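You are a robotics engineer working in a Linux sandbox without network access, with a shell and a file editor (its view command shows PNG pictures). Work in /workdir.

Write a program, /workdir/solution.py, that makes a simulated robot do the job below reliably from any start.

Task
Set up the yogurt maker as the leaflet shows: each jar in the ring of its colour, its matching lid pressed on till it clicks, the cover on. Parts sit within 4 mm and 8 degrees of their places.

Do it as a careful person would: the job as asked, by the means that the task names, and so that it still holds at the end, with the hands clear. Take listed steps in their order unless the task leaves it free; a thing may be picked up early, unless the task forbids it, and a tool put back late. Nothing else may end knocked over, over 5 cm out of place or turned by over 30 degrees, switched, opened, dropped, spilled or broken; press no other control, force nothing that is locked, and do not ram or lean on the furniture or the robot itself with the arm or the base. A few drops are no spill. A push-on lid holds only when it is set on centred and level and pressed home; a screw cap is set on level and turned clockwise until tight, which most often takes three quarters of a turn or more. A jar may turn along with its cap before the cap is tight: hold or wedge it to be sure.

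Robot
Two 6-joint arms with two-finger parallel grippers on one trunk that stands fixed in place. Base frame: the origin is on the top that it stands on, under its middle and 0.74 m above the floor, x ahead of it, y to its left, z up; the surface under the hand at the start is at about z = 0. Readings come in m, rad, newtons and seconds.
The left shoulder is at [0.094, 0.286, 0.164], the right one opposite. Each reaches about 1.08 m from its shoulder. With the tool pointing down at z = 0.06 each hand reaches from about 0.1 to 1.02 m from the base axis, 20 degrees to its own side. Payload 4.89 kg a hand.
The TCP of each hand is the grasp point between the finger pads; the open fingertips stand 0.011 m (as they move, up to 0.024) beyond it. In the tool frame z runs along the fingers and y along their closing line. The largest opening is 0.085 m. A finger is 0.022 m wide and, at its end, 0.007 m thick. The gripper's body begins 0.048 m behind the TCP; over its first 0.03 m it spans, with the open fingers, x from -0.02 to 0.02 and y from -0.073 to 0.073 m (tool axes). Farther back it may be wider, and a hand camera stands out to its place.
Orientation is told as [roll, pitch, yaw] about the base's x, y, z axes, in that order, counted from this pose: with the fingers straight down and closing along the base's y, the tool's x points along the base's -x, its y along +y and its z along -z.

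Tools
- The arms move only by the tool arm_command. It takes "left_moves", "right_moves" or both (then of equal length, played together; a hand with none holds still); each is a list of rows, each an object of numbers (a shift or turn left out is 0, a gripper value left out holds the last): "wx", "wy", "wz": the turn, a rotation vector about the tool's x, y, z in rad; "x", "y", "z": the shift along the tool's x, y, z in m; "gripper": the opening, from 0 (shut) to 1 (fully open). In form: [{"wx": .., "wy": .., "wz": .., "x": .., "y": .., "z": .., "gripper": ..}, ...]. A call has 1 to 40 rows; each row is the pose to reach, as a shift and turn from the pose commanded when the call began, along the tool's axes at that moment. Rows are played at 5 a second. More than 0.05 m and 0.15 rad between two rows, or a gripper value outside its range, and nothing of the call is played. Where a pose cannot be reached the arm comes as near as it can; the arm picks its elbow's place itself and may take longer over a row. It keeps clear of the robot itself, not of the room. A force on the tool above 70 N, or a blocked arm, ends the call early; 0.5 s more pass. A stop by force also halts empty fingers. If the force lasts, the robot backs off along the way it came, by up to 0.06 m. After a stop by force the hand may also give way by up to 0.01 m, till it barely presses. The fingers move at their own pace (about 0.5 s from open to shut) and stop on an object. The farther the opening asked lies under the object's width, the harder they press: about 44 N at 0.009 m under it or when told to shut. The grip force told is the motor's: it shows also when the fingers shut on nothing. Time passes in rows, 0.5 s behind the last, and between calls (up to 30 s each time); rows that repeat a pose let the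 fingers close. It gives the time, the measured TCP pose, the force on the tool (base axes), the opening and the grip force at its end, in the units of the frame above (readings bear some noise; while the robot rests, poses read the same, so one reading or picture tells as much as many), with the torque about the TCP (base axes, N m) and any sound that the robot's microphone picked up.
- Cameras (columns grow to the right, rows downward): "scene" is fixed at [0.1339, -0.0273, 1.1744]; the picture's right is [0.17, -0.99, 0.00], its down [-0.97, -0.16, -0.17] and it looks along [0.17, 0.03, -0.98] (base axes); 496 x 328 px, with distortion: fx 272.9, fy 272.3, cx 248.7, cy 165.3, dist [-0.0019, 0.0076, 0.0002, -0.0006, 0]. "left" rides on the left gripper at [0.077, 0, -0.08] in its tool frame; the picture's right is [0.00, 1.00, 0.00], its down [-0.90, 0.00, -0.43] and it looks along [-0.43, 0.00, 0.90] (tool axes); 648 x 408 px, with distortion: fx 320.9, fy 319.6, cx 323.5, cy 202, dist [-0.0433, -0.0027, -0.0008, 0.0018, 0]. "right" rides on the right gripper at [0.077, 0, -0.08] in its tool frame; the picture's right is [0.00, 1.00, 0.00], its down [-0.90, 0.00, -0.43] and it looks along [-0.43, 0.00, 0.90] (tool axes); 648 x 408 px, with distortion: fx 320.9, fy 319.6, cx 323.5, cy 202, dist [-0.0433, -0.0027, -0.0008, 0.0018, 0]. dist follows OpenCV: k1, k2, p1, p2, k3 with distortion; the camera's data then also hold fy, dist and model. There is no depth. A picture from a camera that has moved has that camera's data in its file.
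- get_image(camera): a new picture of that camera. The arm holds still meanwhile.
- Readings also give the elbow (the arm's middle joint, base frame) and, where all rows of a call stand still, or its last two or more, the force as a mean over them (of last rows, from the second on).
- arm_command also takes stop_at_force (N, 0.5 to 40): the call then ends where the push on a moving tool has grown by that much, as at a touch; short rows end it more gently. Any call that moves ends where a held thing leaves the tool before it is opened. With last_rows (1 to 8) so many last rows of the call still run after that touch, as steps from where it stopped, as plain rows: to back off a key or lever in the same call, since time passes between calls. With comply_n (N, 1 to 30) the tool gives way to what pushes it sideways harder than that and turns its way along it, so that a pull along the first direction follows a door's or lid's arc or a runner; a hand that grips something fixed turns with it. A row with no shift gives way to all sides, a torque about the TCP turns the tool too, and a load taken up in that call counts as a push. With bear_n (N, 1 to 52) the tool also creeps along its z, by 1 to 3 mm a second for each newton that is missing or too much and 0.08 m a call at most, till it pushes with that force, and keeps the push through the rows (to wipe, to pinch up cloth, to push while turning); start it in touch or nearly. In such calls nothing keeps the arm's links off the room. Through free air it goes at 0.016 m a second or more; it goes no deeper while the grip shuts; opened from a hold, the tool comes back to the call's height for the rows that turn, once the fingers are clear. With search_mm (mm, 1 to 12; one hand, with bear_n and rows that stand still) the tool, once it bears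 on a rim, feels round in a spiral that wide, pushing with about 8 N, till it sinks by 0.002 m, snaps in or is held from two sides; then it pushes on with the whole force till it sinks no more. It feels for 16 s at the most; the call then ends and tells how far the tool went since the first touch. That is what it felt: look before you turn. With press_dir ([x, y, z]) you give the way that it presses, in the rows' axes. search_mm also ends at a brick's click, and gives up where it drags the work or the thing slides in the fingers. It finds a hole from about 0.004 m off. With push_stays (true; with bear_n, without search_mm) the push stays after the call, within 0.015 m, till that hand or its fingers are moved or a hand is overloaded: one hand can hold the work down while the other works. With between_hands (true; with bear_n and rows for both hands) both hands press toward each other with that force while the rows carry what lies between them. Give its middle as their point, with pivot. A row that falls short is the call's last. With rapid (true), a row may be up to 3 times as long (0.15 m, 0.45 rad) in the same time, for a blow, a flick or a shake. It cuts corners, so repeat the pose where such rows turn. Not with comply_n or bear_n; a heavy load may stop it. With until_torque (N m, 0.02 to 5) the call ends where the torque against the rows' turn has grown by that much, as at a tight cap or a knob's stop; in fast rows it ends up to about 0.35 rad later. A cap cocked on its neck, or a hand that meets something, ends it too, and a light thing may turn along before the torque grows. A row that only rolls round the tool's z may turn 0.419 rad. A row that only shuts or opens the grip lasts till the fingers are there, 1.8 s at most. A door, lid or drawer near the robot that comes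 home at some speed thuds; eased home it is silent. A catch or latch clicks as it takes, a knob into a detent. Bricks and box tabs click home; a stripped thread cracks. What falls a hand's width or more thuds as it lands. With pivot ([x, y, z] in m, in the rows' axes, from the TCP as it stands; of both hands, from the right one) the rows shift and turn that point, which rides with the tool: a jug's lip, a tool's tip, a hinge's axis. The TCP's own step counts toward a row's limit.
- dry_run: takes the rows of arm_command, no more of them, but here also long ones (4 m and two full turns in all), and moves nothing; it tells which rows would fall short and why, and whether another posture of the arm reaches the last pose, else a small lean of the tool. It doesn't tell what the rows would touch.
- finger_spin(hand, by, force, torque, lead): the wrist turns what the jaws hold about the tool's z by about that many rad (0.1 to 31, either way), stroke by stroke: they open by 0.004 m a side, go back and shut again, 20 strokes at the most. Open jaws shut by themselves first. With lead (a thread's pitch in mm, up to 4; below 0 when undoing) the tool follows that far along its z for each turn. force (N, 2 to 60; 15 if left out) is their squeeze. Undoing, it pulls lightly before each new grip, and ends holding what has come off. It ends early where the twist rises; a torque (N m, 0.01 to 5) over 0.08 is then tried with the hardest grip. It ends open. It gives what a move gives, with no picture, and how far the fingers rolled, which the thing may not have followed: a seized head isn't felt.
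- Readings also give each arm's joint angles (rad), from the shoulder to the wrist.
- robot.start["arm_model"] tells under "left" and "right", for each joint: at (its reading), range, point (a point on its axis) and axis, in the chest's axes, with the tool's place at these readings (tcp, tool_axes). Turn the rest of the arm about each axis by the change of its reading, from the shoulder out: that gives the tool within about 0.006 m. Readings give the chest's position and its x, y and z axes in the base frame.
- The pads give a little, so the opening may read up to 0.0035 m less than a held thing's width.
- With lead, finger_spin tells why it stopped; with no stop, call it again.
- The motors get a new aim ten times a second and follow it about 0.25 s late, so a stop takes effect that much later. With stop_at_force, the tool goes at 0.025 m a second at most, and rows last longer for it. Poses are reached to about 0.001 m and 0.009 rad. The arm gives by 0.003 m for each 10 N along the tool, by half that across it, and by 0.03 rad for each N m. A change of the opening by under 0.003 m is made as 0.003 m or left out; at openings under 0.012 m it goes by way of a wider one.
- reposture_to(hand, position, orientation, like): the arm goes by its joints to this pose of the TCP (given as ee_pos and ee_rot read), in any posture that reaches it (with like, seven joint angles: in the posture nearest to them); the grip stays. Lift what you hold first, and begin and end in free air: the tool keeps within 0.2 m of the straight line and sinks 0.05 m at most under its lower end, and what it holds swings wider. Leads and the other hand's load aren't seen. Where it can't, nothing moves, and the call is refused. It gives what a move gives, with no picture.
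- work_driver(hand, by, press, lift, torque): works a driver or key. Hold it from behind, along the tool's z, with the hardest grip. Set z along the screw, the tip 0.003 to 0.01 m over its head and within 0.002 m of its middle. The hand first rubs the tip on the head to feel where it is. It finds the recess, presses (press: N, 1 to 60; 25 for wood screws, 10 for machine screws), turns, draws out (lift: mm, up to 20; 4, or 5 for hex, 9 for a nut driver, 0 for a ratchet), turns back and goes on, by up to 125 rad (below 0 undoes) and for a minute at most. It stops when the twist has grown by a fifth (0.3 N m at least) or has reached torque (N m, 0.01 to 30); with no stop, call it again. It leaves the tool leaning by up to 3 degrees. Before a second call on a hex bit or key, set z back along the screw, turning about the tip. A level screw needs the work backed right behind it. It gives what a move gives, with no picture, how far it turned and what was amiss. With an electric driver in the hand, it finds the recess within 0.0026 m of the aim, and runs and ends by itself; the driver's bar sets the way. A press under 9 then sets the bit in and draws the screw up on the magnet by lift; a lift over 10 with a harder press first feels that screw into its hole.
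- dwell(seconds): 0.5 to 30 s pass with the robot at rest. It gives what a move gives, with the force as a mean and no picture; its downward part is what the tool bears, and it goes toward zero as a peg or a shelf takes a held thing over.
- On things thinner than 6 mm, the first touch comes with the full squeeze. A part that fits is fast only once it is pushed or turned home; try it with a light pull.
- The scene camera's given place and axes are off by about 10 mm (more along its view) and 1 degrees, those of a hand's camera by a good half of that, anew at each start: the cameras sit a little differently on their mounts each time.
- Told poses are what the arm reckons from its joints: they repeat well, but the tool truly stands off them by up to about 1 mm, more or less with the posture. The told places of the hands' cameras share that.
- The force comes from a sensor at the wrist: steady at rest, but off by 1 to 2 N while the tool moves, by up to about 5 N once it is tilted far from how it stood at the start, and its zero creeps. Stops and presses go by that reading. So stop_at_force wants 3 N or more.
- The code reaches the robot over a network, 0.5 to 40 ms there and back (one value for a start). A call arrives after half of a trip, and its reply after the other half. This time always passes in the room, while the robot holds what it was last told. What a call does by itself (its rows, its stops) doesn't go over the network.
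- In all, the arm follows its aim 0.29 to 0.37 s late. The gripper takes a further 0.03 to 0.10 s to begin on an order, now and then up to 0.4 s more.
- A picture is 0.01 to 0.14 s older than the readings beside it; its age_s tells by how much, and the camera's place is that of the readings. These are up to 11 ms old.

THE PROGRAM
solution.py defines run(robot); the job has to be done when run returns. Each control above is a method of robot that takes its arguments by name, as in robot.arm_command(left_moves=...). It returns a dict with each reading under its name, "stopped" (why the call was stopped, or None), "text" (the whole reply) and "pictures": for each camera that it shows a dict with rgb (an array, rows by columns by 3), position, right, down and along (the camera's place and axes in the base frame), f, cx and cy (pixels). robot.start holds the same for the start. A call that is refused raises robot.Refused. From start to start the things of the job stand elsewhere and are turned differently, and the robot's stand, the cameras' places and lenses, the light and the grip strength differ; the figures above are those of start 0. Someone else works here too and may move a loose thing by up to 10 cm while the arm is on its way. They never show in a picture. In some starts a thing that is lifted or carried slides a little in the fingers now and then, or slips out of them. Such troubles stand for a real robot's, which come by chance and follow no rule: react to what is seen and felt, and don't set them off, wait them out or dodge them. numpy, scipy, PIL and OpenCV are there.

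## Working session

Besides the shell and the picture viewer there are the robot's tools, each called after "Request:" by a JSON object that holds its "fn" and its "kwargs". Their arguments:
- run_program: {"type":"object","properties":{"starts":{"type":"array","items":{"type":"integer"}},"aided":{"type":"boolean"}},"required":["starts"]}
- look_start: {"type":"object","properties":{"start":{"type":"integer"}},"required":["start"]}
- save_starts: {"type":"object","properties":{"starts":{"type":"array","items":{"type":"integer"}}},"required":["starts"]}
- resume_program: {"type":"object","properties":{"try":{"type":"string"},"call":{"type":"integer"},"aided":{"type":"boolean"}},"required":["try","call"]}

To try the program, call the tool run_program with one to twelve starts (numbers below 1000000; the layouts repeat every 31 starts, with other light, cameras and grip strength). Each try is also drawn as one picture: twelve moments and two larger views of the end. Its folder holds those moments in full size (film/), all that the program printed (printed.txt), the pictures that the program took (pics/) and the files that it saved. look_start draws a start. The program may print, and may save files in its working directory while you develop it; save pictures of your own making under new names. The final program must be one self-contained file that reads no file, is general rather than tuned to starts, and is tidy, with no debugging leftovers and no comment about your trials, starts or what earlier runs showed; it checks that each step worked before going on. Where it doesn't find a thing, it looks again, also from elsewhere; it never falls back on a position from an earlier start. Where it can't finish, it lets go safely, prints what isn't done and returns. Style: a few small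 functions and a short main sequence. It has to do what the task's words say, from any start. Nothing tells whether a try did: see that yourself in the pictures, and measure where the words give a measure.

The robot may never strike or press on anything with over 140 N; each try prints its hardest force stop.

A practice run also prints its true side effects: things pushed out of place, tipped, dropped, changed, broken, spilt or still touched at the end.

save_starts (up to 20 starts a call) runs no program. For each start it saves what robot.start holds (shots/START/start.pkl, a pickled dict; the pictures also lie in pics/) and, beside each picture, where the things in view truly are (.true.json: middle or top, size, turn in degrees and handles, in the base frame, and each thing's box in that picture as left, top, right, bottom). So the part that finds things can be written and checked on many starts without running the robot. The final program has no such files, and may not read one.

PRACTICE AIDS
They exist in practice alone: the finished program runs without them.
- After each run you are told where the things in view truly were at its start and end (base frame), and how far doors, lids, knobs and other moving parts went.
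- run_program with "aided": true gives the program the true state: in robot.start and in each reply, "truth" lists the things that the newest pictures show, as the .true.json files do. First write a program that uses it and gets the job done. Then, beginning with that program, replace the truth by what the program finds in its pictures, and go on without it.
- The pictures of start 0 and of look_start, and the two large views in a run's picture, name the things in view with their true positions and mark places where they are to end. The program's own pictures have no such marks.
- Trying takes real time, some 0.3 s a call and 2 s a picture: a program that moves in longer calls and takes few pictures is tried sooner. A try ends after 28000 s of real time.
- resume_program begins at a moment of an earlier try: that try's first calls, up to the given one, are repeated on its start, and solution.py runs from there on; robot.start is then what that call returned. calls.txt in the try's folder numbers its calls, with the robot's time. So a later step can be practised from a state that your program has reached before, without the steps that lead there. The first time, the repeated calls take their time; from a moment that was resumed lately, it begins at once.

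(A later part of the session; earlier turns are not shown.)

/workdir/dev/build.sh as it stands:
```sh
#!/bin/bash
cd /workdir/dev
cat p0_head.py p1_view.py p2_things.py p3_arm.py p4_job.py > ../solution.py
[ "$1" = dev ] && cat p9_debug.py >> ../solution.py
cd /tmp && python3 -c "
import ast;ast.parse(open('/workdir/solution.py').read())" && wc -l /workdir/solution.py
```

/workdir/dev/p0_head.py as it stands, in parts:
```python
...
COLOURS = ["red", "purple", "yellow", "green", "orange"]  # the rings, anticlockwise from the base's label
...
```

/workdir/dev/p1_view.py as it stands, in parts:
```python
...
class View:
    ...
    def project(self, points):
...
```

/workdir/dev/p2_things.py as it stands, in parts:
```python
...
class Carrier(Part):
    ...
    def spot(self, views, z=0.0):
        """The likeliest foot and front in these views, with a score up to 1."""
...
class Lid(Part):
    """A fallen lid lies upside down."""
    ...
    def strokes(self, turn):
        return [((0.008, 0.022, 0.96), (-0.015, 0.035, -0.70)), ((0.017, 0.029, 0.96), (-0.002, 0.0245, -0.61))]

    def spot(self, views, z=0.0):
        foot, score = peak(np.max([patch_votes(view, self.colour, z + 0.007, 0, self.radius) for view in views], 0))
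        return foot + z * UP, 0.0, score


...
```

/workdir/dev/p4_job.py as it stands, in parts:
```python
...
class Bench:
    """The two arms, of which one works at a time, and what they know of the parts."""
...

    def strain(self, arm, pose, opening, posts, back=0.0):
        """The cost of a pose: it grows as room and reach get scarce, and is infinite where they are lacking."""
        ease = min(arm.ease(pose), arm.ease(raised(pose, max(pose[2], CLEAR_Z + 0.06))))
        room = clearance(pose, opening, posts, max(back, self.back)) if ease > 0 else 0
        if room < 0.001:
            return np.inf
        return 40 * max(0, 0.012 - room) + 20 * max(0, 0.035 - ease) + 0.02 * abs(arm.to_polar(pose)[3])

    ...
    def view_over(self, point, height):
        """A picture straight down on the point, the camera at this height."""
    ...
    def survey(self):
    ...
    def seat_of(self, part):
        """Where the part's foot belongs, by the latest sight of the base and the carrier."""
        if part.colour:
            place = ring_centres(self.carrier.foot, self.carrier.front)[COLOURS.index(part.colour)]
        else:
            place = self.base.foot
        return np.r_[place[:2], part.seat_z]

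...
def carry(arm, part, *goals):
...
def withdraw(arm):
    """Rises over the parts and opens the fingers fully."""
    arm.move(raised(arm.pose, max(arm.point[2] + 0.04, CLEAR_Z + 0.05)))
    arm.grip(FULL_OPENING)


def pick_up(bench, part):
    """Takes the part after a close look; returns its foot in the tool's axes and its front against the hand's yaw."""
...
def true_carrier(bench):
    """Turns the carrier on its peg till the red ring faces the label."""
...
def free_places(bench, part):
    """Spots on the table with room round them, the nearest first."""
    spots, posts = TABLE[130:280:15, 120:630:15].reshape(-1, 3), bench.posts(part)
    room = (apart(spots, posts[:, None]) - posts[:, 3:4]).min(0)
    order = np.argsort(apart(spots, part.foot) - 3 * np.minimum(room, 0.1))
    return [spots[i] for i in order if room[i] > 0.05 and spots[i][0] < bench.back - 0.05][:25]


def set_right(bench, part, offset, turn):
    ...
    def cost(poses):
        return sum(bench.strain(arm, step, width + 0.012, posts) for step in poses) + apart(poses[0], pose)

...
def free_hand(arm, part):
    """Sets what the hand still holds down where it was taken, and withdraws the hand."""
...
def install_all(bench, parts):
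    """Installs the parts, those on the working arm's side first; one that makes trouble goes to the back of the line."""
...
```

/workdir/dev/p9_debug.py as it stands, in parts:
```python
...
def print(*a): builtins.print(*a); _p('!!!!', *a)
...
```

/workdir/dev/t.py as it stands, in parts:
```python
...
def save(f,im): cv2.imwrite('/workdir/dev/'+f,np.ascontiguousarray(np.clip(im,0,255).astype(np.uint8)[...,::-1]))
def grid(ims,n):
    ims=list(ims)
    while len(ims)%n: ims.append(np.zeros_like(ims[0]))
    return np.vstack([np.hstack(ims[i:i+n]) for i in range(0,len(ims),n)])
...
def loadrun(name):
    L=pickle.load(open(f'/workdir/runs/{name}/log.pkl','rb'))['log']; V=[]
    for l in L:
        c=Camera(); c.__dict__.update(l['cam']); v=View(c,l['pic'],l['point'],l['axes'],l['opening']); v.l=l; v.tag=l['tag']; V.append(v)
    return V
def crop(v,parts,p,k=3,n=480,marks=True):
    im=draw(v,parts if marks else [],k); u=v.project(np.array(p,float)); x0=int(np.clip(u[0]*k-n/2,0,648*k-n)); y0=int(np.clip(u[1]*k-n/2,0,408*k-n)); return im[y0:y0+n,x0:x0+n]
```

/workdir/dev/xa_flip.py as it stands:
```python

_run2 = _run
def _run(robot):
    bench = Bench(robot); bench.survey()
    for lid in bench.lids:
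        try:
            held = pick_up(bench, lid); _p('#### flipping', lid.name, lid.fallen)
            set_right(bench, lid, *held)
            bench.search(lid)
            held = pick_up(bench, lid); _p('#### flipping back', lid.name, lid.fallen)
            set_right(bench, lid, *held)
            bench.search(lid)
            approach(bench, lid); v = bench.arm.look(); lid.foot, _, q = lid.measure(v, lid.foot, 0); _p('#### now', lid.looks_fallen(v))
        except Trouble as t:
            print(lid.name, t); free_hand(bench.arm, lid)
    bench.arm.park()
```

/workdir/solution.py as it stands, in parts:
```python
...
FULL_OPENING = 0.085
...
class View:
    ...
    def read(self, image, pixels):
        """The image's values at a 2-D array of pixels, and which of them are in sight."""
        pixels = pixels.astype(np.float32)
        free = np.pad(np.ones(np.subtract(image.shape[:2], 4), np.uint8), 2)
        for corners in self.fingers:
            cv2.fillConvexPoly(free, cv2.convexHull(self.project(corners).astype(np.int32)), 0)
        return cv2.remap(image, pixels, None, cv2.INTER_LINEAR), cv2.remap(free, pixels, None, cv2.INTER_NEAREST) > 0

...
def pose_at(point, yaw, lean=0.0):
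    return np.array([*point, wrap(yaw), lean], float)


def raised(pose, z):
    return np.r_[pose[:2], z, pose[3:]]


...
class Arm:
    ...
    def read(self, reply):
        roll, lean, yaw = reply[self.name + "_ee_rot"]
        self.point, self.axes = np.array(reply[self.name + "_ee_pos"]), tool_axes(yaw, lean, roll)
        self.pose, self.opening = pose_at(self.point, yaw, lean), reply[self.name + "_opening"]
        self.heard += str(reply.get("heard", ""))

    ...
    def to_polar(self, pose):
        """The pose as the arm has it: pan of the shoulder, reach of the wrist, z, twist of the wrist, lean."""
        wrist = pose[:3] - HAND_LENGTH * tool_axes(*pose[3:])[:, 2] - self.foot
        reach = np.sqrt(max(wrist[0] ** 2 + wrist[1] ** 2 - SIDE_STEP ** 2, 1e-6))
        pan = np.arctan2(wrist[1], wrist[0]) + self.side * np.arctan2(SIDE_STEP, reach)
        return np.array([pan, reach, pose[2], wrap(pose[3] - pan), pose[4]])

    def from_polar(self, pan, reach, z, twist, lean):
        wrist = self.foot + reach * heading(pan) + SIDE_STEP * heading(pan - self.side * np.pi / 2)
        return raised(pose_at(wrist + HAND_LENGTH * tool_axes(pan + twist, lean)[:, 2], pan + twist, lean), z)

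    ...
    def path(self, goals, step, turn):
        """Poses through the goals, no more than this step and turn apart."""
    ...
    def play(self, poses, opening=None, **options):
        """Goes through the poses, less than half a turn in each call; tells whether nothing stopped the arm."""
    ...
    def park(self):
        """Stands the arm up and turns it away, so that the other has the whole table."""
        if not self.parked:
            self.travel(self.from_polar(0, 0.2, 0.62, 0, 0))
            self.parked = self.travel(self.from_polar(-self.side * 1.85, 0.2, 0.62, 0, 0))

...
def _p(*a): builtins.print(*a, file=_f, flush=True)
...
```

```bash
cd /workdir/dev; sed -i 's/(-0.015, 0.035, -0.70)/(-0.015, 0.035, -0.57)/' p2_things.py; sed -n '222,236p' ../runs/016_start39/log.txt | cut -c1-220; sed -n '320,366p' ../runs/016_start39/log.txt | cut -c1-170 | grep -v "located"; ./build.sh dev; cat xa_flip.py >> ../solution.py
```

```text
#### flipping yellow lid False
307.6 l carry<set_down<set_right [ 0.2304  0.0095  0.0475 -0.005   0.002 ] F [-0.5, -0.2, 0.0] op 0.0527 
310.4 l feel_down<set_down<set_right [ 0.2306  0.0093  0.022  -0.005   0.    ] F [0.3, -0.5, 0.3] op 0.0527 {'stopped in row 11 (left hand)': 'the force on the tool changed by as much as was asked; the commanded p', 'sto
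311.4 l grip<loosen<set_down<set_right [ 0.2305  0.0093  0.0219 -0.005   0.    ] F [0.5, -0.7, -0.5] op 0.0648 
314.1 l set_right<_run<run [0.2378 0.0103 0.0266 0.002  0.958 ] F [1.1, -0.7, 3.3] op 0.0648 
315.1 l take<set_right<_run [0.2379 0.0102 0.0212 0.004  0.958 ] F [0.8, -0.8, 3.2] op 0.0648 
316.1 l settle<take<set_right [0.2379 0.0105 0.0224 0.002  0.958 ] F [1.4, -0.3, 3.3] op 0.0648 
317.2 l settle<take<set_right [0.2378 0.009  0.022  0.002  0.97  ] F [1.2, 0.0, 3.0] op 0.0648 
318.4 l grip<take<set_right<_run [0.2379 0.009  0.0222 0.002  0.97  ] F [1.0, -0.3, 3.5] op 0.0527 
320.5 l carry<set_down<set_right [0.2302 0.0091 0.0701 0.     0.374 ] F [0.5, -0.3, 0.3] op 0.0 {'stopped in row 8 (left hand)': 'the held thing left the tool; the commanded pose is now the measured o', 'stopped': 'stopp
321.6 l grip<carry<set_down<set_right [0.2301 0.0093 0.0699 0.     0.374 ] F [0.6, -0.2, 0.7] op 0.0 
!!!! yellow lid it slipped out of the fingers
322.6 l grip<loosen<free_hand<_run [0.2301 0.0093 0.0699 0.     0.374 ] F [0.7, 0.0, 0.7] op 0.0121 
324.2 l withdraw<free_hand<_run [0.2303 0.0093 0.1749 0.     0.374 ] F [0.4, -0.4, 1.1] op 0.0121 
325.9 l grip<withdraw<free_hand<_run [0.2304 0.0093 0.1748 0.     0.374 ] F [0.3, -0.4, 0.9] op 0.0853 
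#### flipping orange lid False
449.4 l carry<set_down<set_right [ 0.2295 -0.0804  0.0471 -2.356  -0.002 ] F [0.2, 0.0, 0.3] op 0.0536 
452.1 l feel_down<set_down<set_right [ 0.2299 -0.0811  0.0221 -2.356  -0.002 ] F [0.2, -0.9, 1.3] op 0.0536 {'stopped in row 11 (left hand)': 'the force on the tool chang
453.2 l grip<loosen<set_down<set_right [ 0.2299 -0.0811  0.0221 -2.356  -0.002 ] F [0.2, -0.8, 0.3] op 0.0657 
455.8 l set_right<_run<run [ 0.2242 -0.0855  0.0257 -2.356   0.96  ] F [1.3, 0.7, -0.3] op 0.0657 
456.8 l take<set_right<_run [ 0.2243 -0.0854  0.0226 -2.355   0.96  ] F [0.5, 0.5, 0.3] op 0.0657 
457.9 l settle<take<set_right [ 0.2244 -0.0856  0.0213 -2.355   0.96  ] F [0.2, 1.0, 0.0] op 0.0657 
458.9 l settle<take<set_right [ 0.2242 -0.0854  0.0224 -2.355   0.96  ] F [0.7, 0.8, 0.0] op 0.0657 
460.6 l grip<take<set_right<_run [ 0.2242 -0.0855  0.0225 -2.355   0.96  ] F [0.3, 0.5, 0.4] op 0.0536 
465.2 l carry<set_down<set_right [ 0.2406 -0.0694  0.0603 -2.354  -0.698 ] F [0.3, -1.5, 1.0] op 0.0536 
468.0 l feel_down<set_down<set_right [ 0.2405 -0.0695  0.0337 -2.353  -0.696 ] F [0.8, -1.5, 0.7] op 0.0536 {'stopped in row 11 (left hand)': 'the force on the tool chang
469.2 l grip<loosen<set_down<set_right [ 0.2405 -0.0695  0.0336 -2.353  -0.696 ] F [0.5, -1.4, 0.4] op 0.0651 
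473.2 l set_right<_run<run [ 0.2184 -0.0921  0.0336 -2.36    0.951 ] F [1.2, 0.7, 0.5] op 0.0651 
474.3 l take<set_right<_run [ 0.2177 -0.0915  0.0281 -2.361   0.96  ] F [1.0, 0.4, 0.1] op 0.0651 
475.4 l settle<take<set_right [ 0.2181 -0.0922  0.0288 -2.351   0.967 ] F [0.5, 0.5, 0.2] op 0.0651 
477.0 l grip<take<set_right<_run [ 0.218  -0.0926  0.0296 -2.344   0.967 ] F [1.2, 0.8, 0.3] op 0.0536 
481.3 l carry<set_down<set_right [ 0.2313 -0.0784  0.049  -2.354  -0.614 ] F [-0.1, -1.0, 1.2] op 0.0536 
484.0 l feel_down<set_down<set_right [ 0.2316 -0.0787  0.0234 -2.358  -0.613 ] F [0.7, -0.7, 2.7] op 0.0536 {'stopped in row 11 (left hand)': 'the force on the tool chang
485.0 l grip<loosen<set_down<set_right [ 0.2316 -0.0787  0.0234 -2.358  -0.613 ] F [0.9, -0.9, 1.5] op 0.0657 
486.9 l withdraw<set_right<_run [ 0.2321 -0.079   0.1752 -2.353  -0.613 ] F [0.4, -0.9, 0.3] op 0.0657 
487.9 l grip<withdraw<set_right<_run [ 0.232  -0.0789  0.1751 -2.358  -0.613 ] F [0.6, -1.2, 0.2] op 0.0853 
490.0 l travel<views_from<view_over<<lambda> [ 0.2438 -0.1135  0.2543 -1.175   0.44  ] F [0.5, 0.2, 0.9] op 0.0853 
  PIC 28 views_from<view_over<search<_run
   measure (orange lid [0.3901 0.5505 0.082 ] 3.0805) -> ([0.3901 0.5505 0.082 ] 3.0805 0.0)
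491.8 l travel<views_from<view_over<<lambda> [ 0.3557 -0.1052  0.2546 -0.789   0.443 ] F [0.7, 0.2, 0.9] op 0.0853 
  PIC 29 views_from<view_over<search<_run
   measure (orange lid [0.3901 0.5505 0.082 ] 3.0805) -> ([0.3901 0.5505 0.082 ] 3.0805 0.0)
494.7 l travel<views_from<tour<<lambda> [ 0.3681  0.4     0.4412 -0.002   0.42  ] F [0.5, -0.7, 1.6] op 0.0853 
  PIC 30 views_from<tour<search<_run
496.4 l travel<views_from<tour<<lambda> [0.3007 0.0999 0.4586 0.007  0.435 ] F [0.7, 0.3, 1.2] op 0.0853 
  PIC 31 views_from<tour<search<_run
498.2 l travel<views_from<tour<<lambda> [ 0.2794 -0.2404  0.3418 -0.002   0.443 ] F [0.5, -0.8, 1.4] op 0.0853 
  PIC 32 views_from<tour<search<_run
   measure (orange lid [0.3901 0.5505 0.082 ] 3.0805) -> ([0.3819 0.5269 0.082 ] 3.0805 0.8889)
   measure (orange lid [0.3901 0.5505 0.082 ] 3.0805) -> ([0.4032 0.5605 0.082 ] 3.0805 0.1111)
   measure (orange lid [0.3901 0.5505 0.082 ] 3.0805) -> ([0.3901 0.5505 0.082 ] 3.0805 0.0)
   plan_grasp (orange lid) -> (left [ 0.232  -0.08    0.022  -1.1781  0.    ] 0.054 0.07)
502.1 l travel<approach<pick_up<_run [ 0.2321 -0.0808  0.1601 -1.173  -0.007 ] F [0.0, -0.6, 0.4] op 0.0704 
503.6 l travel<approach<pick_up [ 0.2324 -0.08    0.0638 -1.18    0.    ] F [0.4, -0.4, 0.4] op 0.0704 
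   can_reach (left [ 0.232  -0.08    0.017  -1.1781  0.    ]) -> True
  PIC 33 pick_up<_run<run<<module><_run_code
   measure (orange lid [ 0.23 -0.08  0.  ] 0.0) -> ([ 0.2309 -0.081   0.    ] 0.0 0.9444)
   rimrise orange lid 0.587
1168 /workdir/solution.py
```

View /workdir/runs/016_start39/film.png

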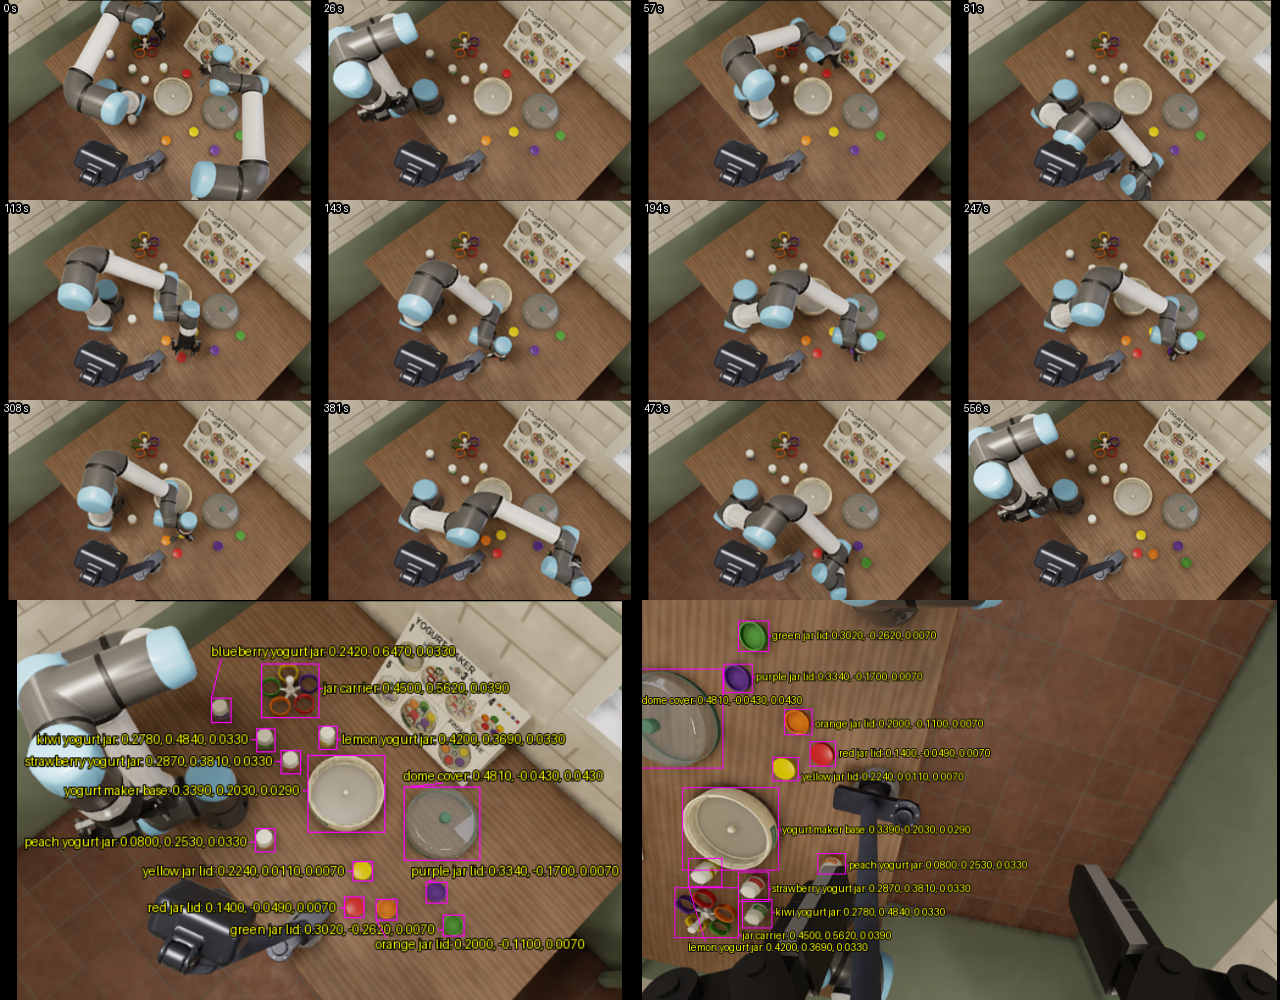

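```bash
cd /workdir/dev; cat > t16.py <<'EOF'
from t import *
V=loadrun('016_start39')
for i,v in enumerate(V):
    if 'search' in v.tag or 'pick' in v.tag:
        print(i,v.tag[:30],[ (c,round(float(Lid(c).spot([v])[2]),2)) for c in COLOURS])
ims=[]
for i in (28,29,33):
    v=V[i]; p=[0.231,-0.081,0.007]
    ims.append(crop(v,[],p,3,330))
    u=v.project(np.array(p)).astype(int); 
    hsv=cv2.cvtColor(v.rgb,cv2.COLOR_RGB2HSV); print(hsv[u[1],u[0]-24:u[0]+25:4].round(2).T)
save('a.png',grid(ims,3))
EOF
python3 t16.py
```

```text
14 pick_up<_run<run<<module><_run [('red', 1.0), ('purple', 0.0), ('yellow', 0.13), ('green', 0.0), ('orange', 0.05)]
15 views_from<view_over<search<_r [('red', 0.98), ('purple', 0.8), ('yellow', 0.99), ('green', 0.02), ('orange', 0.8)]
16 pick_up<_run<run<<module><_run [('red', 0.99), ('purple', 0.0), ('yellow', 0.7), ('green', 0.0), ('orange', 0.04)]
17 pick_up<_run<run<<module><_run [('red', 1.0), ('purple', 0.0), ('yellow', 0.0), ('green', 0.0), ('orange', 1.0)]
18 views_from<view_over<search<_r [('red', 0.95), ('purple', 1.0), ('yellow', 0.99), ('green', 0.02), ('orange', 0.79)]
20 pick_up<_run<run<<module><_run [('red', 0.0), ('purple', 1.0), ('yellow', 0.02), ('green', 0.15), ('orange', 0.0)]
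21 views_from<view_over<search<_r [('red', 0.96), ('purple', 0.98), ('yellow', 0.95), ('green', 0.05), ('orange', 0.02)]
22 pick_up<_run<run<<module><_run [('red', 0.0), ('purple', 1.0), ('yellow', 0.0), ('green', 0.02), ('orange', 0.0)]
23 pick_up<_run<run<<module><_run [('red', 0.37), ('purple', 0.49), ('yellow', 1.0), ('green', 0.02), ('orange', 0.03)]
24 pick_up<_run<run<<module><_run [('red', 0.0), ('purple', 0.0), ('yellow', 0.01), ('green', 0.97), ('orange', 0.0)]
25 views_from<view_over<search<_r [('red', 0.81), ('purple', 0.94), ('yellow', 1.0), ('green', 1.0), ('orange', 0.89)]
26 pick_up<_run<run<<module><_run [('red', 0.0), ('purple', 0.52), ('yellow', 0.0), ('green', 1.0), ('orange', 0.0)]
27 pick_up<_run<run<<module><_run [('red', 0.97), ('purple', 0.0), ('yellow', 0.32), ('green', 0.0), ('orange', 0.88)]
28 views_from<view_over<search<_r [('red', 0.95), ('purple', 0.99), ('yellow', 0.93), ('green', 1.0), ('orange', 0.7)]
29 views_from<view_over<search<_r [('red', 0.94), ('purple', 0.99), ('yellow', 0.94), ('green', 0.22), ('orange', 0.17)]
30 views_from<tour<search<_run [('red', 1.0), ('purple', 0.38), ('yellow', 1.0), ('green', 0.2), ('orange', 0.96)]
31 views_from<tour<search<_run [('red', 0.95), ('purple', 0.89), ('yellow', 0.93), ('green', 1.0), ('orange', 0.99)]
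32 views_from<tour<search<_run [('red', 0.94), ('purple', 0.99), ('yellow', 0.97), ('green', 0.99), ('orange', 0.55)]
33 pick_up<_run<run<<module><_run [('red', 0.95), ('purple', 0.73), ('yellow', 0.57), ('green', 0.05), ('orange', 0.88)]
[[ 29.78  23.32  24.92  27.22  29.39  29.18  29.87  29.65  28.53  26.67  24.79  23.46  29.66]
 [  0.59   0.65   0.65   0.66   0.67   0.68   0.69   0.69   0.7    0.7    0.7    0.73   0.71]
 [212.16 170.56 185.12 198.64 200.72 202.8  201.76 200.72 197.6  194.48 185.12 172.64 200.72]]
[[ 28.33  20.01  23.04  26.64  28.08  29.18  28.29  28.52  27.84  27.39  26.12  24.47  27.96]
 [  0.61   0.72   0.58   0.58   0.56   0.56   0.54   0.53   0.51   0.49   0.46   0.45   0.47]
 [208.   152.88 169.52 190.32 200.72 202.8  203.84 202.8  201.76 198.64 193.44 189.28 202.8 ]]
[[ 27.55  27.58  27.96  27.79  27.79  28.31  27.76  27.22  26.94  26.5   26.01  25.55  24.26]
 [  0.91   0.92   0.92   0.93   0.92   0.92   0.92   0.93   0.94   0.93   0.93   0.93   0.93]
 [182.   182.   180.96 180.96 182.   178.88 179.92 178.88 172.64 171.6  167.44 165.36 157.04]]
```

View /workdir/dev/a.png

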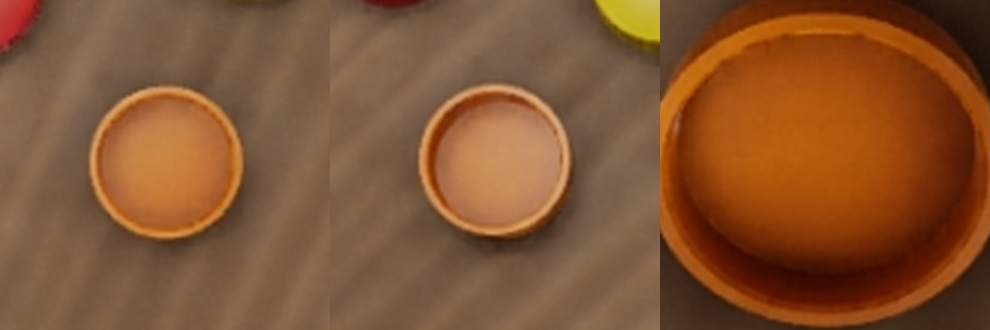

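Request:
{"fn": "run_program", "kwargs": {"starts": [32]}}

```text
start 32: the program ran to its end; ended at 226 s after 133 calls; force stops 0; side effects: none; picture: runs/017_start32/film.png
truly, at the start (base frame, m): yogurt maker base middle [0.325, 0.024, 0.029], turned -91.0 degrees; jar carrier middle [0.527, 0.364, 0.039], turned 27.0 degrees; strawberry yogurt jar middle [0.103, 0.064, 0.033], turned -99.0 degrees; blueberry yogurt jar middle [0.323, 0.316, 0.033], turned 78.0 degrees; kiwi yogurt jar middle [0.273, 0.221, 0.033], turned 160.0 degrees; peach yogurt jar middle [0.519, 0.097, 0.033], turned -116.0 degrees; dome cover middle [0.42, -0.276, 0.043], turned -99.0 degrees; red jar lid middle [0.049, -0.15, 0.007], turned -138.0 degrees; purple jar lid middle [0.095, -0.266, 0.007], turned -164.0 degrees; yellow jar lid middle [0.246, -0.181, 0.007], turned 42.0 degrees; green jar lid middle [0.396, -0.467, 0.007], turned -50.0 degrees; orange jar lid middle [0.519, -0.007, 0.007], turned -139.0 degrees; leaflet middle [0.709, -0.022, 0.133], turned -92.0 degrees
truly, at the end (base frame, m): yogurt maker base middle [0.325, 0.024, 0.029], turned -91.0 degrees; jar carrier middle [0.527, 0.364, 0.039], turned 27.0 degrees; strawberry yogurt jar middle [0.103, 0.064, 0.033], turned -99.0 degrees; blueberry yogurt jar middle [0.323, 0.316, 0.033], turned 78.0 degrees; lemon yogurt jar middle [0.198, 0.402, 0.033], turned 56.0 degrees; kiwi yogurt jar middle [0.273, 0.221, 0.033], turned 160.0 degrees; peach yogurt jar middle [0.519, 0.097, 0.033], turned -116.0 degrees; dome cover middle [0.42, -0.275, 0.043], turned -99.0 degrees; red jar lid middle [0.049, -0.15, 0.007], turned -138.0 degrees; purple jar lid middle [0.095, -0.266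, 0.007], turned -164.0 degrees; yellow jar lid middle [0.246, -0.181, 0.007], turned 42.0 degrees; green jar lid middle [0.41, -0.5, 0.007], turned 40.0 degrees; orange jar lid middle [0.2, -0.11, 0.007], turned -87.0 degrees
red lid no hand can get at it
purple lid no hand can get at it
yellow lid no hand can get at it
green lid the hand was stopped on its way down
```

```bash
cd /workdir/runs/017_start32; grep -n "####\|!!!!\|rimrise" log.txt
```

```text
44:!!!! red lid no hand can get at it
45:!!!! purple lid no hand can get at it
46:!!!! yellow lid no hand can get at it
58:   rimrise green lid 0.02
65:#### flipping green lid False
71:!!!! green lid the hand was stopped on its way down
82:   rimrise orange lid 0.03
87:#### flipping orange lid False
132:   rimrise orange lid 0.523
139:#### flipping back orange lid True
169:   rimrise orange lid 0.033
170:#### now False
```

```bash
cd /workdir/runs/017_start32; sed -n '58,76p' log.txt | cut -c1-260
```

```text
   rimrise green lid 0.02
67.7 r pick_up<_run<run [ 0.3966 -0.4677  0.0636 -0.398   0.298 ] F [0.0, -0.4, 1.0] op 0.07 
70.1 r take<pick_up<_run [ 0.3961 -0.467   0.0258 -0.386   0.302 ] F [0.8, -0.8, 1.3] op 0.07 
71.2 r settle<take<pick_up [ 0.396  -0.4668  0.0249 -0.398   0.299 ] F [0.5, 0.0, 1.5] op 0.07 
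72.2 r settle<take<pick_up [ 0.396  -0.4668  0.0248 -0.389   0.298 ] F [0.7, -0.2, 1.4] op 0.07 
74.0 r grip<take<pick_up<_run [ 0.3961 -0.4669  0.0251 -0.386   0.302 ] F [0.6, -0.4, 1.2] op 0.0532 
75.8 r carry<pick_up<_run [ 0.3959 -0.4671  0.1504 -0.396   0.299 ] F [0.5, -0.1, 0.3] op 0.0532 
#### flipping green lid False
81.1 r carry<set_down<set_right [ 0.4102 -0.5005  0.0506  1.176   0.302 ] F [0.1, 0.5, 0.8] op 0.0532 
83.8 r feel_down<set_down<set_right [ 0.41   -0.5004  0.025   1.18    0.306 ] F [0.3, 0.4, 1.7] op 0.0532 {'stopped in row 11 (right hand)': 'the force on the tool changed by as much as was asked; the commanded p', 'stopped': 'stopped in row 11 (right hand): t
84.9 r grip<loosen<set_down<set_right [ 0.4099 -0.5004  0.025   1.179   0.304 ] F [0.3, 0.7, 1.3] op 0.0653 
86.9 r set_right<_run<run [ 0.4132 -0.4924  0.0267  1.171   0.95  ] F [0.7, 1.1, 3.5] op 0.0653 
88.0 r take<set_right<_run [ 0.4141 -0.4923  0.0251  1.176   0.942 ] F [1.1, 1.7, 2.7] op 0.0653 {'stopped in row 2 (right hand)': 'the force on the tool changed by as much as was asked; the commanded p', 'stopped': 'stopped in row 2 (right hand): the force on
!!!! green lid the hand was stopped on its way down
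89.2 r grip<loosen<free_hand<_run [ 0.4141 -0.4923  0.0251  1.176   0.942 ] F [1.1, 1.7, 2.5] op 0.0772 
91.1 r withdraw<free_hand<_run [ 0.4138 -0.492   0.1755  1.176   0.942 ] F [1.1, 2.1, 1.8] op 0.0772 
92.4 r grip<withdraw<free_hand<_run [ 0.4138 -0.492   0.1754  1.176   0.942 ] F [0.9, 2.1, 1.9] op 0.0852 
   plan_grasp (orange lid) -> (right [ 0.518 -0.006  0.022  0.     0.   ] 0.054 0.07)
95.0 r travel<approach<pick_up<_run [ 0.5175 -0.0059  0.1579  0.002   0.005 ] F [-0.2, -0.3, 0.8] op 0.07 
```

```bash
cd /workdir/runs/017_start32; ls film; grep located log.txt | tail -4 | cut -c1-300
```

```text
00_0s.png
01_19s.png
02_31s.png
03_56s.png
04_74s.png
05_92s.png
06_104s.png
07_126s.png
08_149s.png
09_177s.png
10_200s.png
11_226s.png
   located carrier=[526 368] red jar=[102  64] purple jar=[324 316] yellow jar=[198 402] green jar=[272 220] orange jar=[518  96] red lid=[  46 -150] purple lid=[  94 -266] yellow lid=[ 246 -180] green lid=[ 410 -500] orange lid=None cover=[ 418 -276] label 178.5
   located carrier=[526 368] red jar=[102  64] purple jar=[322 318] yellow jar=[196 404] green jar=[272 222] orange jar=[518  96] red lid=[  48 -148] purple lid=[  92 -266] yellow lid=[ 246 -184] green lid=[ 406 -500] orange lid=[ 200 -110] cover=[ 420 -274] label 178.5
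   located carrier=[526 368] red jar=[102  64] purple jar=[322 318] yellow jar=[196 404] green jar=[272 222] orange jar=[518  96] red lid=[  48 -148] purple lid=[  92 -266] yellow lid=[ 250 -180] green lid=[ 406 -500] orange lid=[ 202 -106] cover=[ 420 -274] label 178.5
   located carrier=[526 368] red jar=[100  64] purple jar=[322 318] yellow jar=[196 404] green jar=[272 222] orange jar=[518  96] red lid=[  46 -150] purple lid=[  94 -266] yellow lid=[ 246 -182] green lid=[ 406 -500] orange lid=[ 200 -110] cover=[ 418 -276] label 178.5
```

View /workdir/runs/017_start32/film.png

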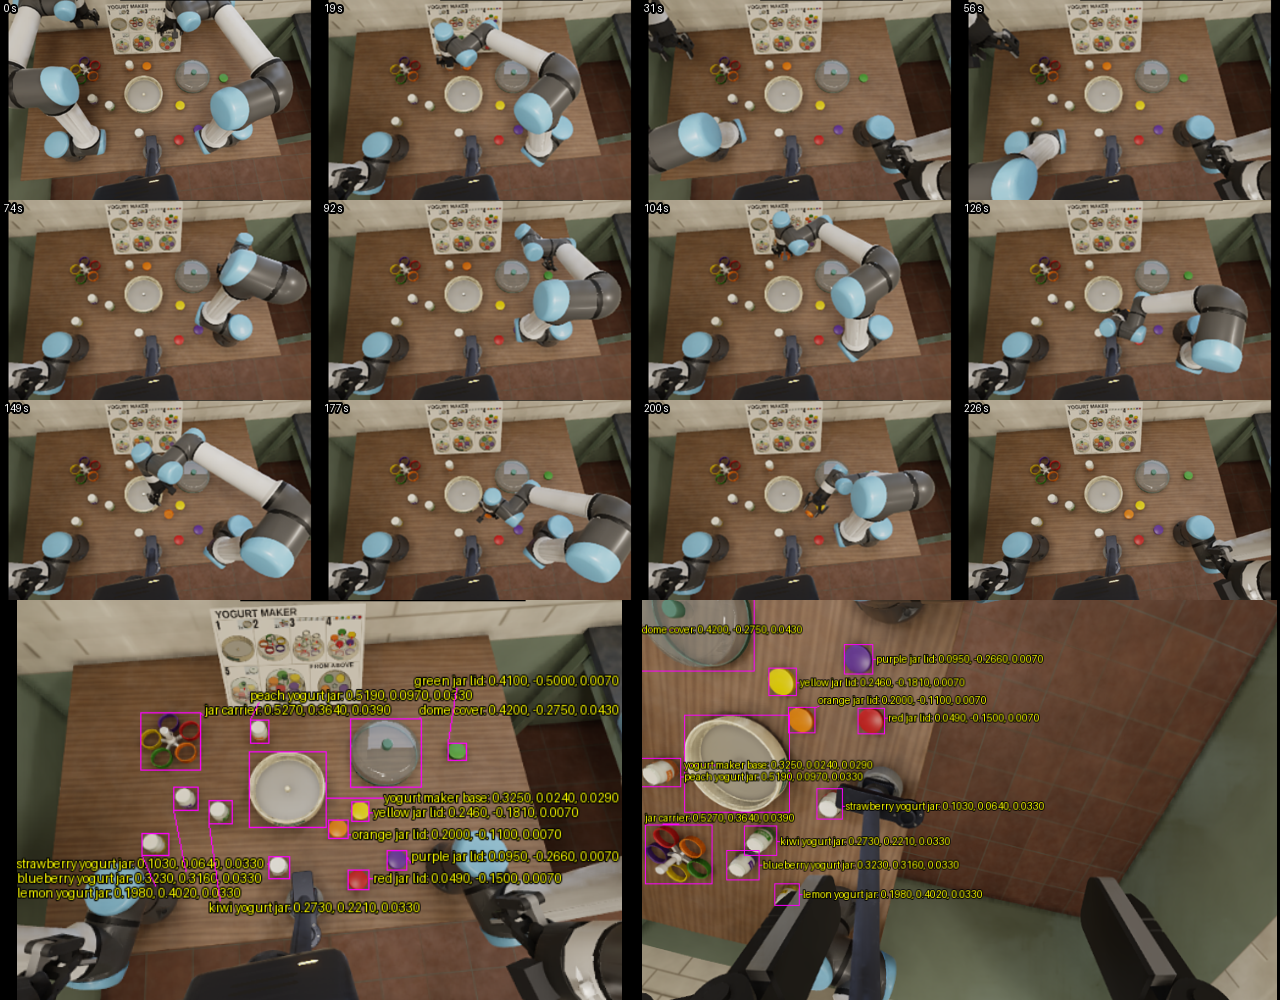

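```bash
cd /workdir/dev
python3 - <<'EOF'
def sub(f, a, b):
    s=open(f).read(); assert s.count(a)==1, (f,s.count(a),a); open(f,'w').write(s.replace(a,b))
f='p4_job.py'
sub(f,'def strain(self, arm, pose, opening, posts, back=0.0):','def strain(self, arm, pose, opening, posts, back=0.0, ample=0.012):')
sub(f,'40 * max(0, 0.012 - room)','40 * max(0, ample - room)')
sub(f,'bench.strain(arm, step, width + 0.012, posts) for step in poses','bench.strain(arm, step, width + 0.012, posts, ample=0.04) for step in poses')
sub(f,'bench.back - 0.05][:25]','bench.back - 0.05][:50]')
EOF
cat > xb_drop.py <<'EOF'

def _run(robot):
    bench = Bench(robot); bench.survey()
    for parts in ([bench.carrier], bench.jars):
        install_all(bench, parts); true_carrier(bench)
    rng = np.random.default_rng(int(bench.base.foot[0] * 1e6))
    pickle.dump({k: v for k, v in dict(base=bench.base.foot, front=bench.carrier.front).items()}, open('state.pkl', 'wb'))
    for k, lid in enumerate(bench.lids):
        try:
            start = lid.foot.copy()
            held = pick_up(bench, lid); arm = bench.arm
            seat = bench.seat_of(lid); way = (seat - start) * [1, 1, 0]; way /= np.linalg.norm(way)
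            p = seat - way * rng.uniform(0, 0.06)
            moving = k % 2 == 0
            pose = raised(pose_at(p, arm.pose[3] + 0.0, arm.pose[4]), 0.147)
            pose = arm.from_polar(*arm.to_polar(pose))
            carry(arm, lid, pose - np.r_[way * 0.06 * moving, 0, 0])
            arm.load = None
            arm.play(arm.path([pose + np.r_[way * 0.05 * moving, 0, 0]], 0.03, 0.1) * 1, FULL_OPENING)
            withdraw(arm); lid.foot = None; lid.placed = True
            _p('#### dropped', lid.name, p - bench.base.foot)
            bench.view_over(bench.base.foot, 0.33); bench.view_over(bench.base.foot + [0.1, 0, 0], 0.33)
        except Trouble as t:
            print(lid.name, t); free_hand(bench.arm, lid)
    bench.arm.park()
EOF
./build.sh dev; cat xb_drop.py >> ../solution.py
```

```text
1168 /workdir/solution.py
```

Request:
{"fn": "run_program", "kwargs": {"starts": [44,33,34,37]}}

```text
start 44: the program crashed; ended at 1248 s after 760 calls; force stops 0; side effects: none; picture: runs/018_start44/film.png
truly, at the start (base frame, m): yogurt maker base middle [0.427, 0.01, 0.029], turned -103.0 degrees; jar carrier middle [0.45, 0.432, 0.039], turned -167.0 degrees; strawberry yogurt jar middle [0.325, 0.265, 0.033], turned -12.0 degrees; blueberry yogurt jar middle [0.197, 0.27, 0.033], turned 24.0 degrees; lemon yogurt jar middle [0.154, 0.076, 0.033], turned -95.0 degrees; peach yogurt jar middle [0.059, 0.094, 0.033], turned 12.0 degrees; dome cover middle [0.454, -0.427, 0.043], turned -5.0 degrees; red jar lid middle [0.324, -0.171, 0.007], turned -103.0 degrees; purple jar lid middle [0.158, -0.274, 0.007], turned -122.0 degrees; yellow jar lid middle [0.237, 0.014, 0.007], turned -153.0 degrees; green jar lid middle [0.229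, -0.175, 0.007], turned 11.0 degrees; orange jar lid middle [0.126, -0.055, 0.007], turned 84.0 degrees; leaflet middle [0.708, 0.003, 0.133], turned -89.0 degrees
truly, at the end (base frame, m): yogurt maker base middle [0.427, 0.01, 0.029], turned -103.0 degrees; jar carrier middle [0.422, 0.012, 0.065], turned -103.0 degrees; strawberry yogurt jar middle [0.366, 0.025, 0.059], turned -111.0 degrees; blueberry yogurt jar middle [0.394, -0.043, 0.059], turned 15.0 degrees; lemon yogurt jar middle [0.469, -0.037, 0.059], turned -100.0 degrees; kiwi yogurt jar middle [0.078, 0.304, 0.033], turned -109.0 degrees; peach yogurt jar middle [0.423, 0.074, 0.059], turned 62.0 degrees; dome cover middle [0.454, -0.427, 0.043], turned -5.0 degrees; red jar lid middle [0.324, -0.171, 0.007], turned -103.0 degrees; purple jar lid middle [0.158, -0.274, 0.007], turned -122.0 degrees; green jar lid middle [0.229, -0.175, 0.007], turned 11.0 degrees; orange jar lid middle [0.126, -0.055, 0.007], turned 84.0 degrees
green jar: no arm can reach it
green jar: no arm can reach it
green jar: no arm can reach it
green jar: no arm can reach it
green jar: no arm can reach it
green jar: no arm can reach it
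green jar: no arm can reach it
green jar: no arm can reach it
green jar: no arm can reach it
Traceback (most recent call last):
  File "solution.py", line 1167, in run
    try: _run(robot)
         ~~~~^^^^^^^
  File "solution.py", line 1173, in _run
    install_all(bench, parts); true_carrier(bench)
    ~~~~~~~~~~~^^^^^^^^^^^^^^
  File "solution.py", line 1087, in install_all
    raise Trouble(f"the {part.name} cannot be put in place")
<run_path>.Trouble: the green jar cannot be put in place

start 33: the program ran to its end; ended at 336 s after 235 calls; force stops 0; side effects: none; picture: runs/018_start33/film.png
truly, at the start (base frame, m): yogurt maker base middle [0.41, -0.007, 0.029], turned 88.0 degrees; jar carrier middle [0.454, 0.245, 0.039], turned 1.0 degrees; strawberry yogurt jar middle [0.183, 0.029, 0.033], turned -146.0 degrees; blueberry yogurt jar middle [0.463, 0.459, 0.033], turned 39.0 degrees; lemon yogurt jar middle [0.282, 0.393, 0.033], turned -164.0 degrees; kiwi yogurt jar middle [0.219, 0.273, 0.033], turned -79.0 degrees; peach yogurt jar middle [0.201, 0.163, 0.033], turned -105.0 degrees; dome cover middle [0.468, -0.273, 0.043], turned -84.0 degrees; red jar lid middle [0.183, -0.079, 0.007], turned 175.0 degrees; purple jar lid middle [0.173, -0.33, 0.007], turned 168.0 degrees; yellow jar lid middle [0.206, -0.256, 0.007], turned 93.0 degrees; green jar lid middle [0.083, -0.163, 0.007], turned -118.0 degrees; orange jar lid middle [0.25, -0.169, 0.007], turned 2.0 degrees; leaflet middle [0.72, -0.012, 0.133], turned -91.0 degrees
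truly, at the end (base frame, m): yogurt maker base middle [0.41, -0.007, 0.029], turned 88.0 degrees; jar carrier middle [0.417, -0.007, 0.065], turned 88.0 degrees; strawberry yogurt jar middle [0.474, -0.009, 0.059], turned 144.0 degrees; blueberry yogurt jar middle [0.432, 0.052, 0.059], turned -94.0 degrees; lemon yogurt jar middle [0.362, 0.032, 0.059], turned 0.0 degrees; kiwi yogurt jar middle [0.359, -0.041, 0.059], turned -112.0 degrees; peach yogurt jar middle [0.429, -0.068, 0.059], turned 114.0 degrees; dome cover middle [0.468, -0.273, 0.043], turned -84.0 degrees; red jar lid middle [0.437, -0.017, 0.063], turned -70.0 degrees; purple jar lid middle [0.131, -0.291, 0.007], turned 168.0 degrees; yellow jar lid middle [0.234, -0.084, 0.007], turned 108.0 degrees; green jar lid middle [0.268, -0.083, 0.016], turned -110.0 degrees; orange jar lid middle [0.324, -0.168, 0.007], turned -40.0 degrees
purple lid it is not where it was

start 34: the program ran to its end; ended at 342 s after 238 calls; force stops 0; side effects: none; picture: runs/018_start34/film.png
truly, at the start (base frame, m): yogurt maker base middle [0.276, 0.0, 0.029], turned -90.0 degrees; jar carrier middle [0.382, 0.295, 0.039], turned -78.0 degrees; strawberry yogurt jar middle [0.51, -0.014, 0.033], turned -80.0 degrees; blueberry yogurt jar middle [0.303, 0.498, 0.033], turned -157.0 degrees; lemon yogurt jar middle [0.208, 0.239, 0.033], turned -100.0 degrees; kiwi yogurt jar middle [0.101, 0.199, 0.033], turned 29.0 degrees; dome cover middle [0.397, -0.308, 0.043], turned -129.0 degrees; red jar lid middle [0.428, -0.016, 0.007], turned 91.0 degrees; purple jar lid middle [0.051, -0.107, 0.007], turned -124.0 degrees; yellow jar lid middle [0.118, 0.029, 0.007], turned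 -67.0 degrees; green jar lid middle [0.201, -0.37, 0.007], turned 107.0 degrees; orange jar lid middle [0.181, -0.264, 0.007], turned -95.0 degrees; leaflet middle [0.662, 0.021, 0.133], turned -90.0 degrees
truly, at the end (base frame, m): yogurt maker base middle [0.276, 0.0, 0.029], turned -90.0 degrees; jar carrier middle [0.271, 0.0, 0.065], turned -90.0 degrees; strawberry yogurt jar middle [0.214, 0.0, 0.059], turned -102.0 degrees; blueberry yogurt jar middle [0.257, -0.061, 0.059], turned 72.0 degrees; lemon yogurt jar middle [0.328, -0.037, 0.059], turned 174.0 degrees; kiwi yogurt jar middle [0.328, 0.038, 0.059], turned -3.0 degrees; peach yogurt jar middle [0.256, 0.061, 0.059], turned 141.0 degrees; dome cover middle [0.397, -0.308, 0.043], turned -129.0 degrees; red jar lid middle [0.255, 0.008, 0.063], turned 93.0 degrees; purple jar lid middle [0.204, -0.053, 0.055], turned -57.0 degrees; yellow jar lid middle [0.23, -0.038, 0.067], turned 177.0 degrees; green jar lid middle [0.319, 0.0, 0.099], turned 105.0 degrees; orange jar lid middle [0.231, -0.039, 0.099], turned -97.0 degrees

start 37: the program ran to its end; ended at 348 s after 243 calls; force stops 0; side effects: none; picture: runs/018_start37/film.png
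truly, at the start (base frame, m): yogurt maker base middle [0.355, -0.058, 0.029], turned -88.0 degrees; jar carrier middle [0.47, 0.198, 0.039], turned -70.0 degrees; strawberry yogurt jar middle [0.295, 0.116, 0.033], turned -83.0 degrees; blueberry yogurt jar middle [0.489, 0.366, 0.033], turned -45.0 degrees; lemon yogurt jar middle [0.15, 0.302, 0.033], turned -118.0 degrees; kiwi yogurt jar middle [0.137, -0.112, 0.033], turned 103.0 degrees; peach yogurt jar middle [0.11, 0.112, 0.033], turned 32.0 degrees; dome cover middle [0.479, -0.316, 0.043], turned -91.0 degrees; red jar lid middle [0.307, -0.259, 0.007], turned -77.0 degrees; purple jar lid middle [0.154, -0.278, 0.007], turned 148.0 degrees; yellow jar lid middle [0.091, -0.006, 0.007], turned 176.0 degrees; orange jar lid middle [0.255, -0.371, 0.007], turned -164.0 degrees; leaflet middle [0.712, -0.045, 0.133], turned -91.0 degrees
truly, at the end (base frame, m): yogurt maker base middle [0.355, -0.058, 0.029], turned -88.0 degrees; jar carrier middle [0.349, -0.058, 0.065], turned -88.0 degrees; strawberry yogurt jar middle [0.292, -0.059, 0.059], turned -126.0 degrees; blueberry yogurt jar middle [0.338, -0.119, 0.059], turned -152.0 degrees; lemon yogurt jar middle [0.407, -0.093, 0.059], turned 112.0 degrees; kiwi yogurt jar middle [0.405, -0.019, 0.059], turned 99.0 degrees; peach yogurt jar middle [0.335, 0.001, 0.059], turned 73.0 degrees; dome cover middle [0.479, -0.316, 0.043], turned -91.0 degrees; red jar lid middle [0.255, -0.226, 0.007], turned 25.0 degrees; purple jar lid middle [0.256, -0.219, 0.021], turned 153.0 degrees; yellow jar lid middle [0.073, -0.061, 0.007], turned 175.0 degrees; green jar lid middle [0.389, -0.051, 0.062], turned -11.0 degrees; orange jar lid middle [0.318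, -0.062, 0.104], turned -170.0 degrees
yellow lid it is not where it was
```

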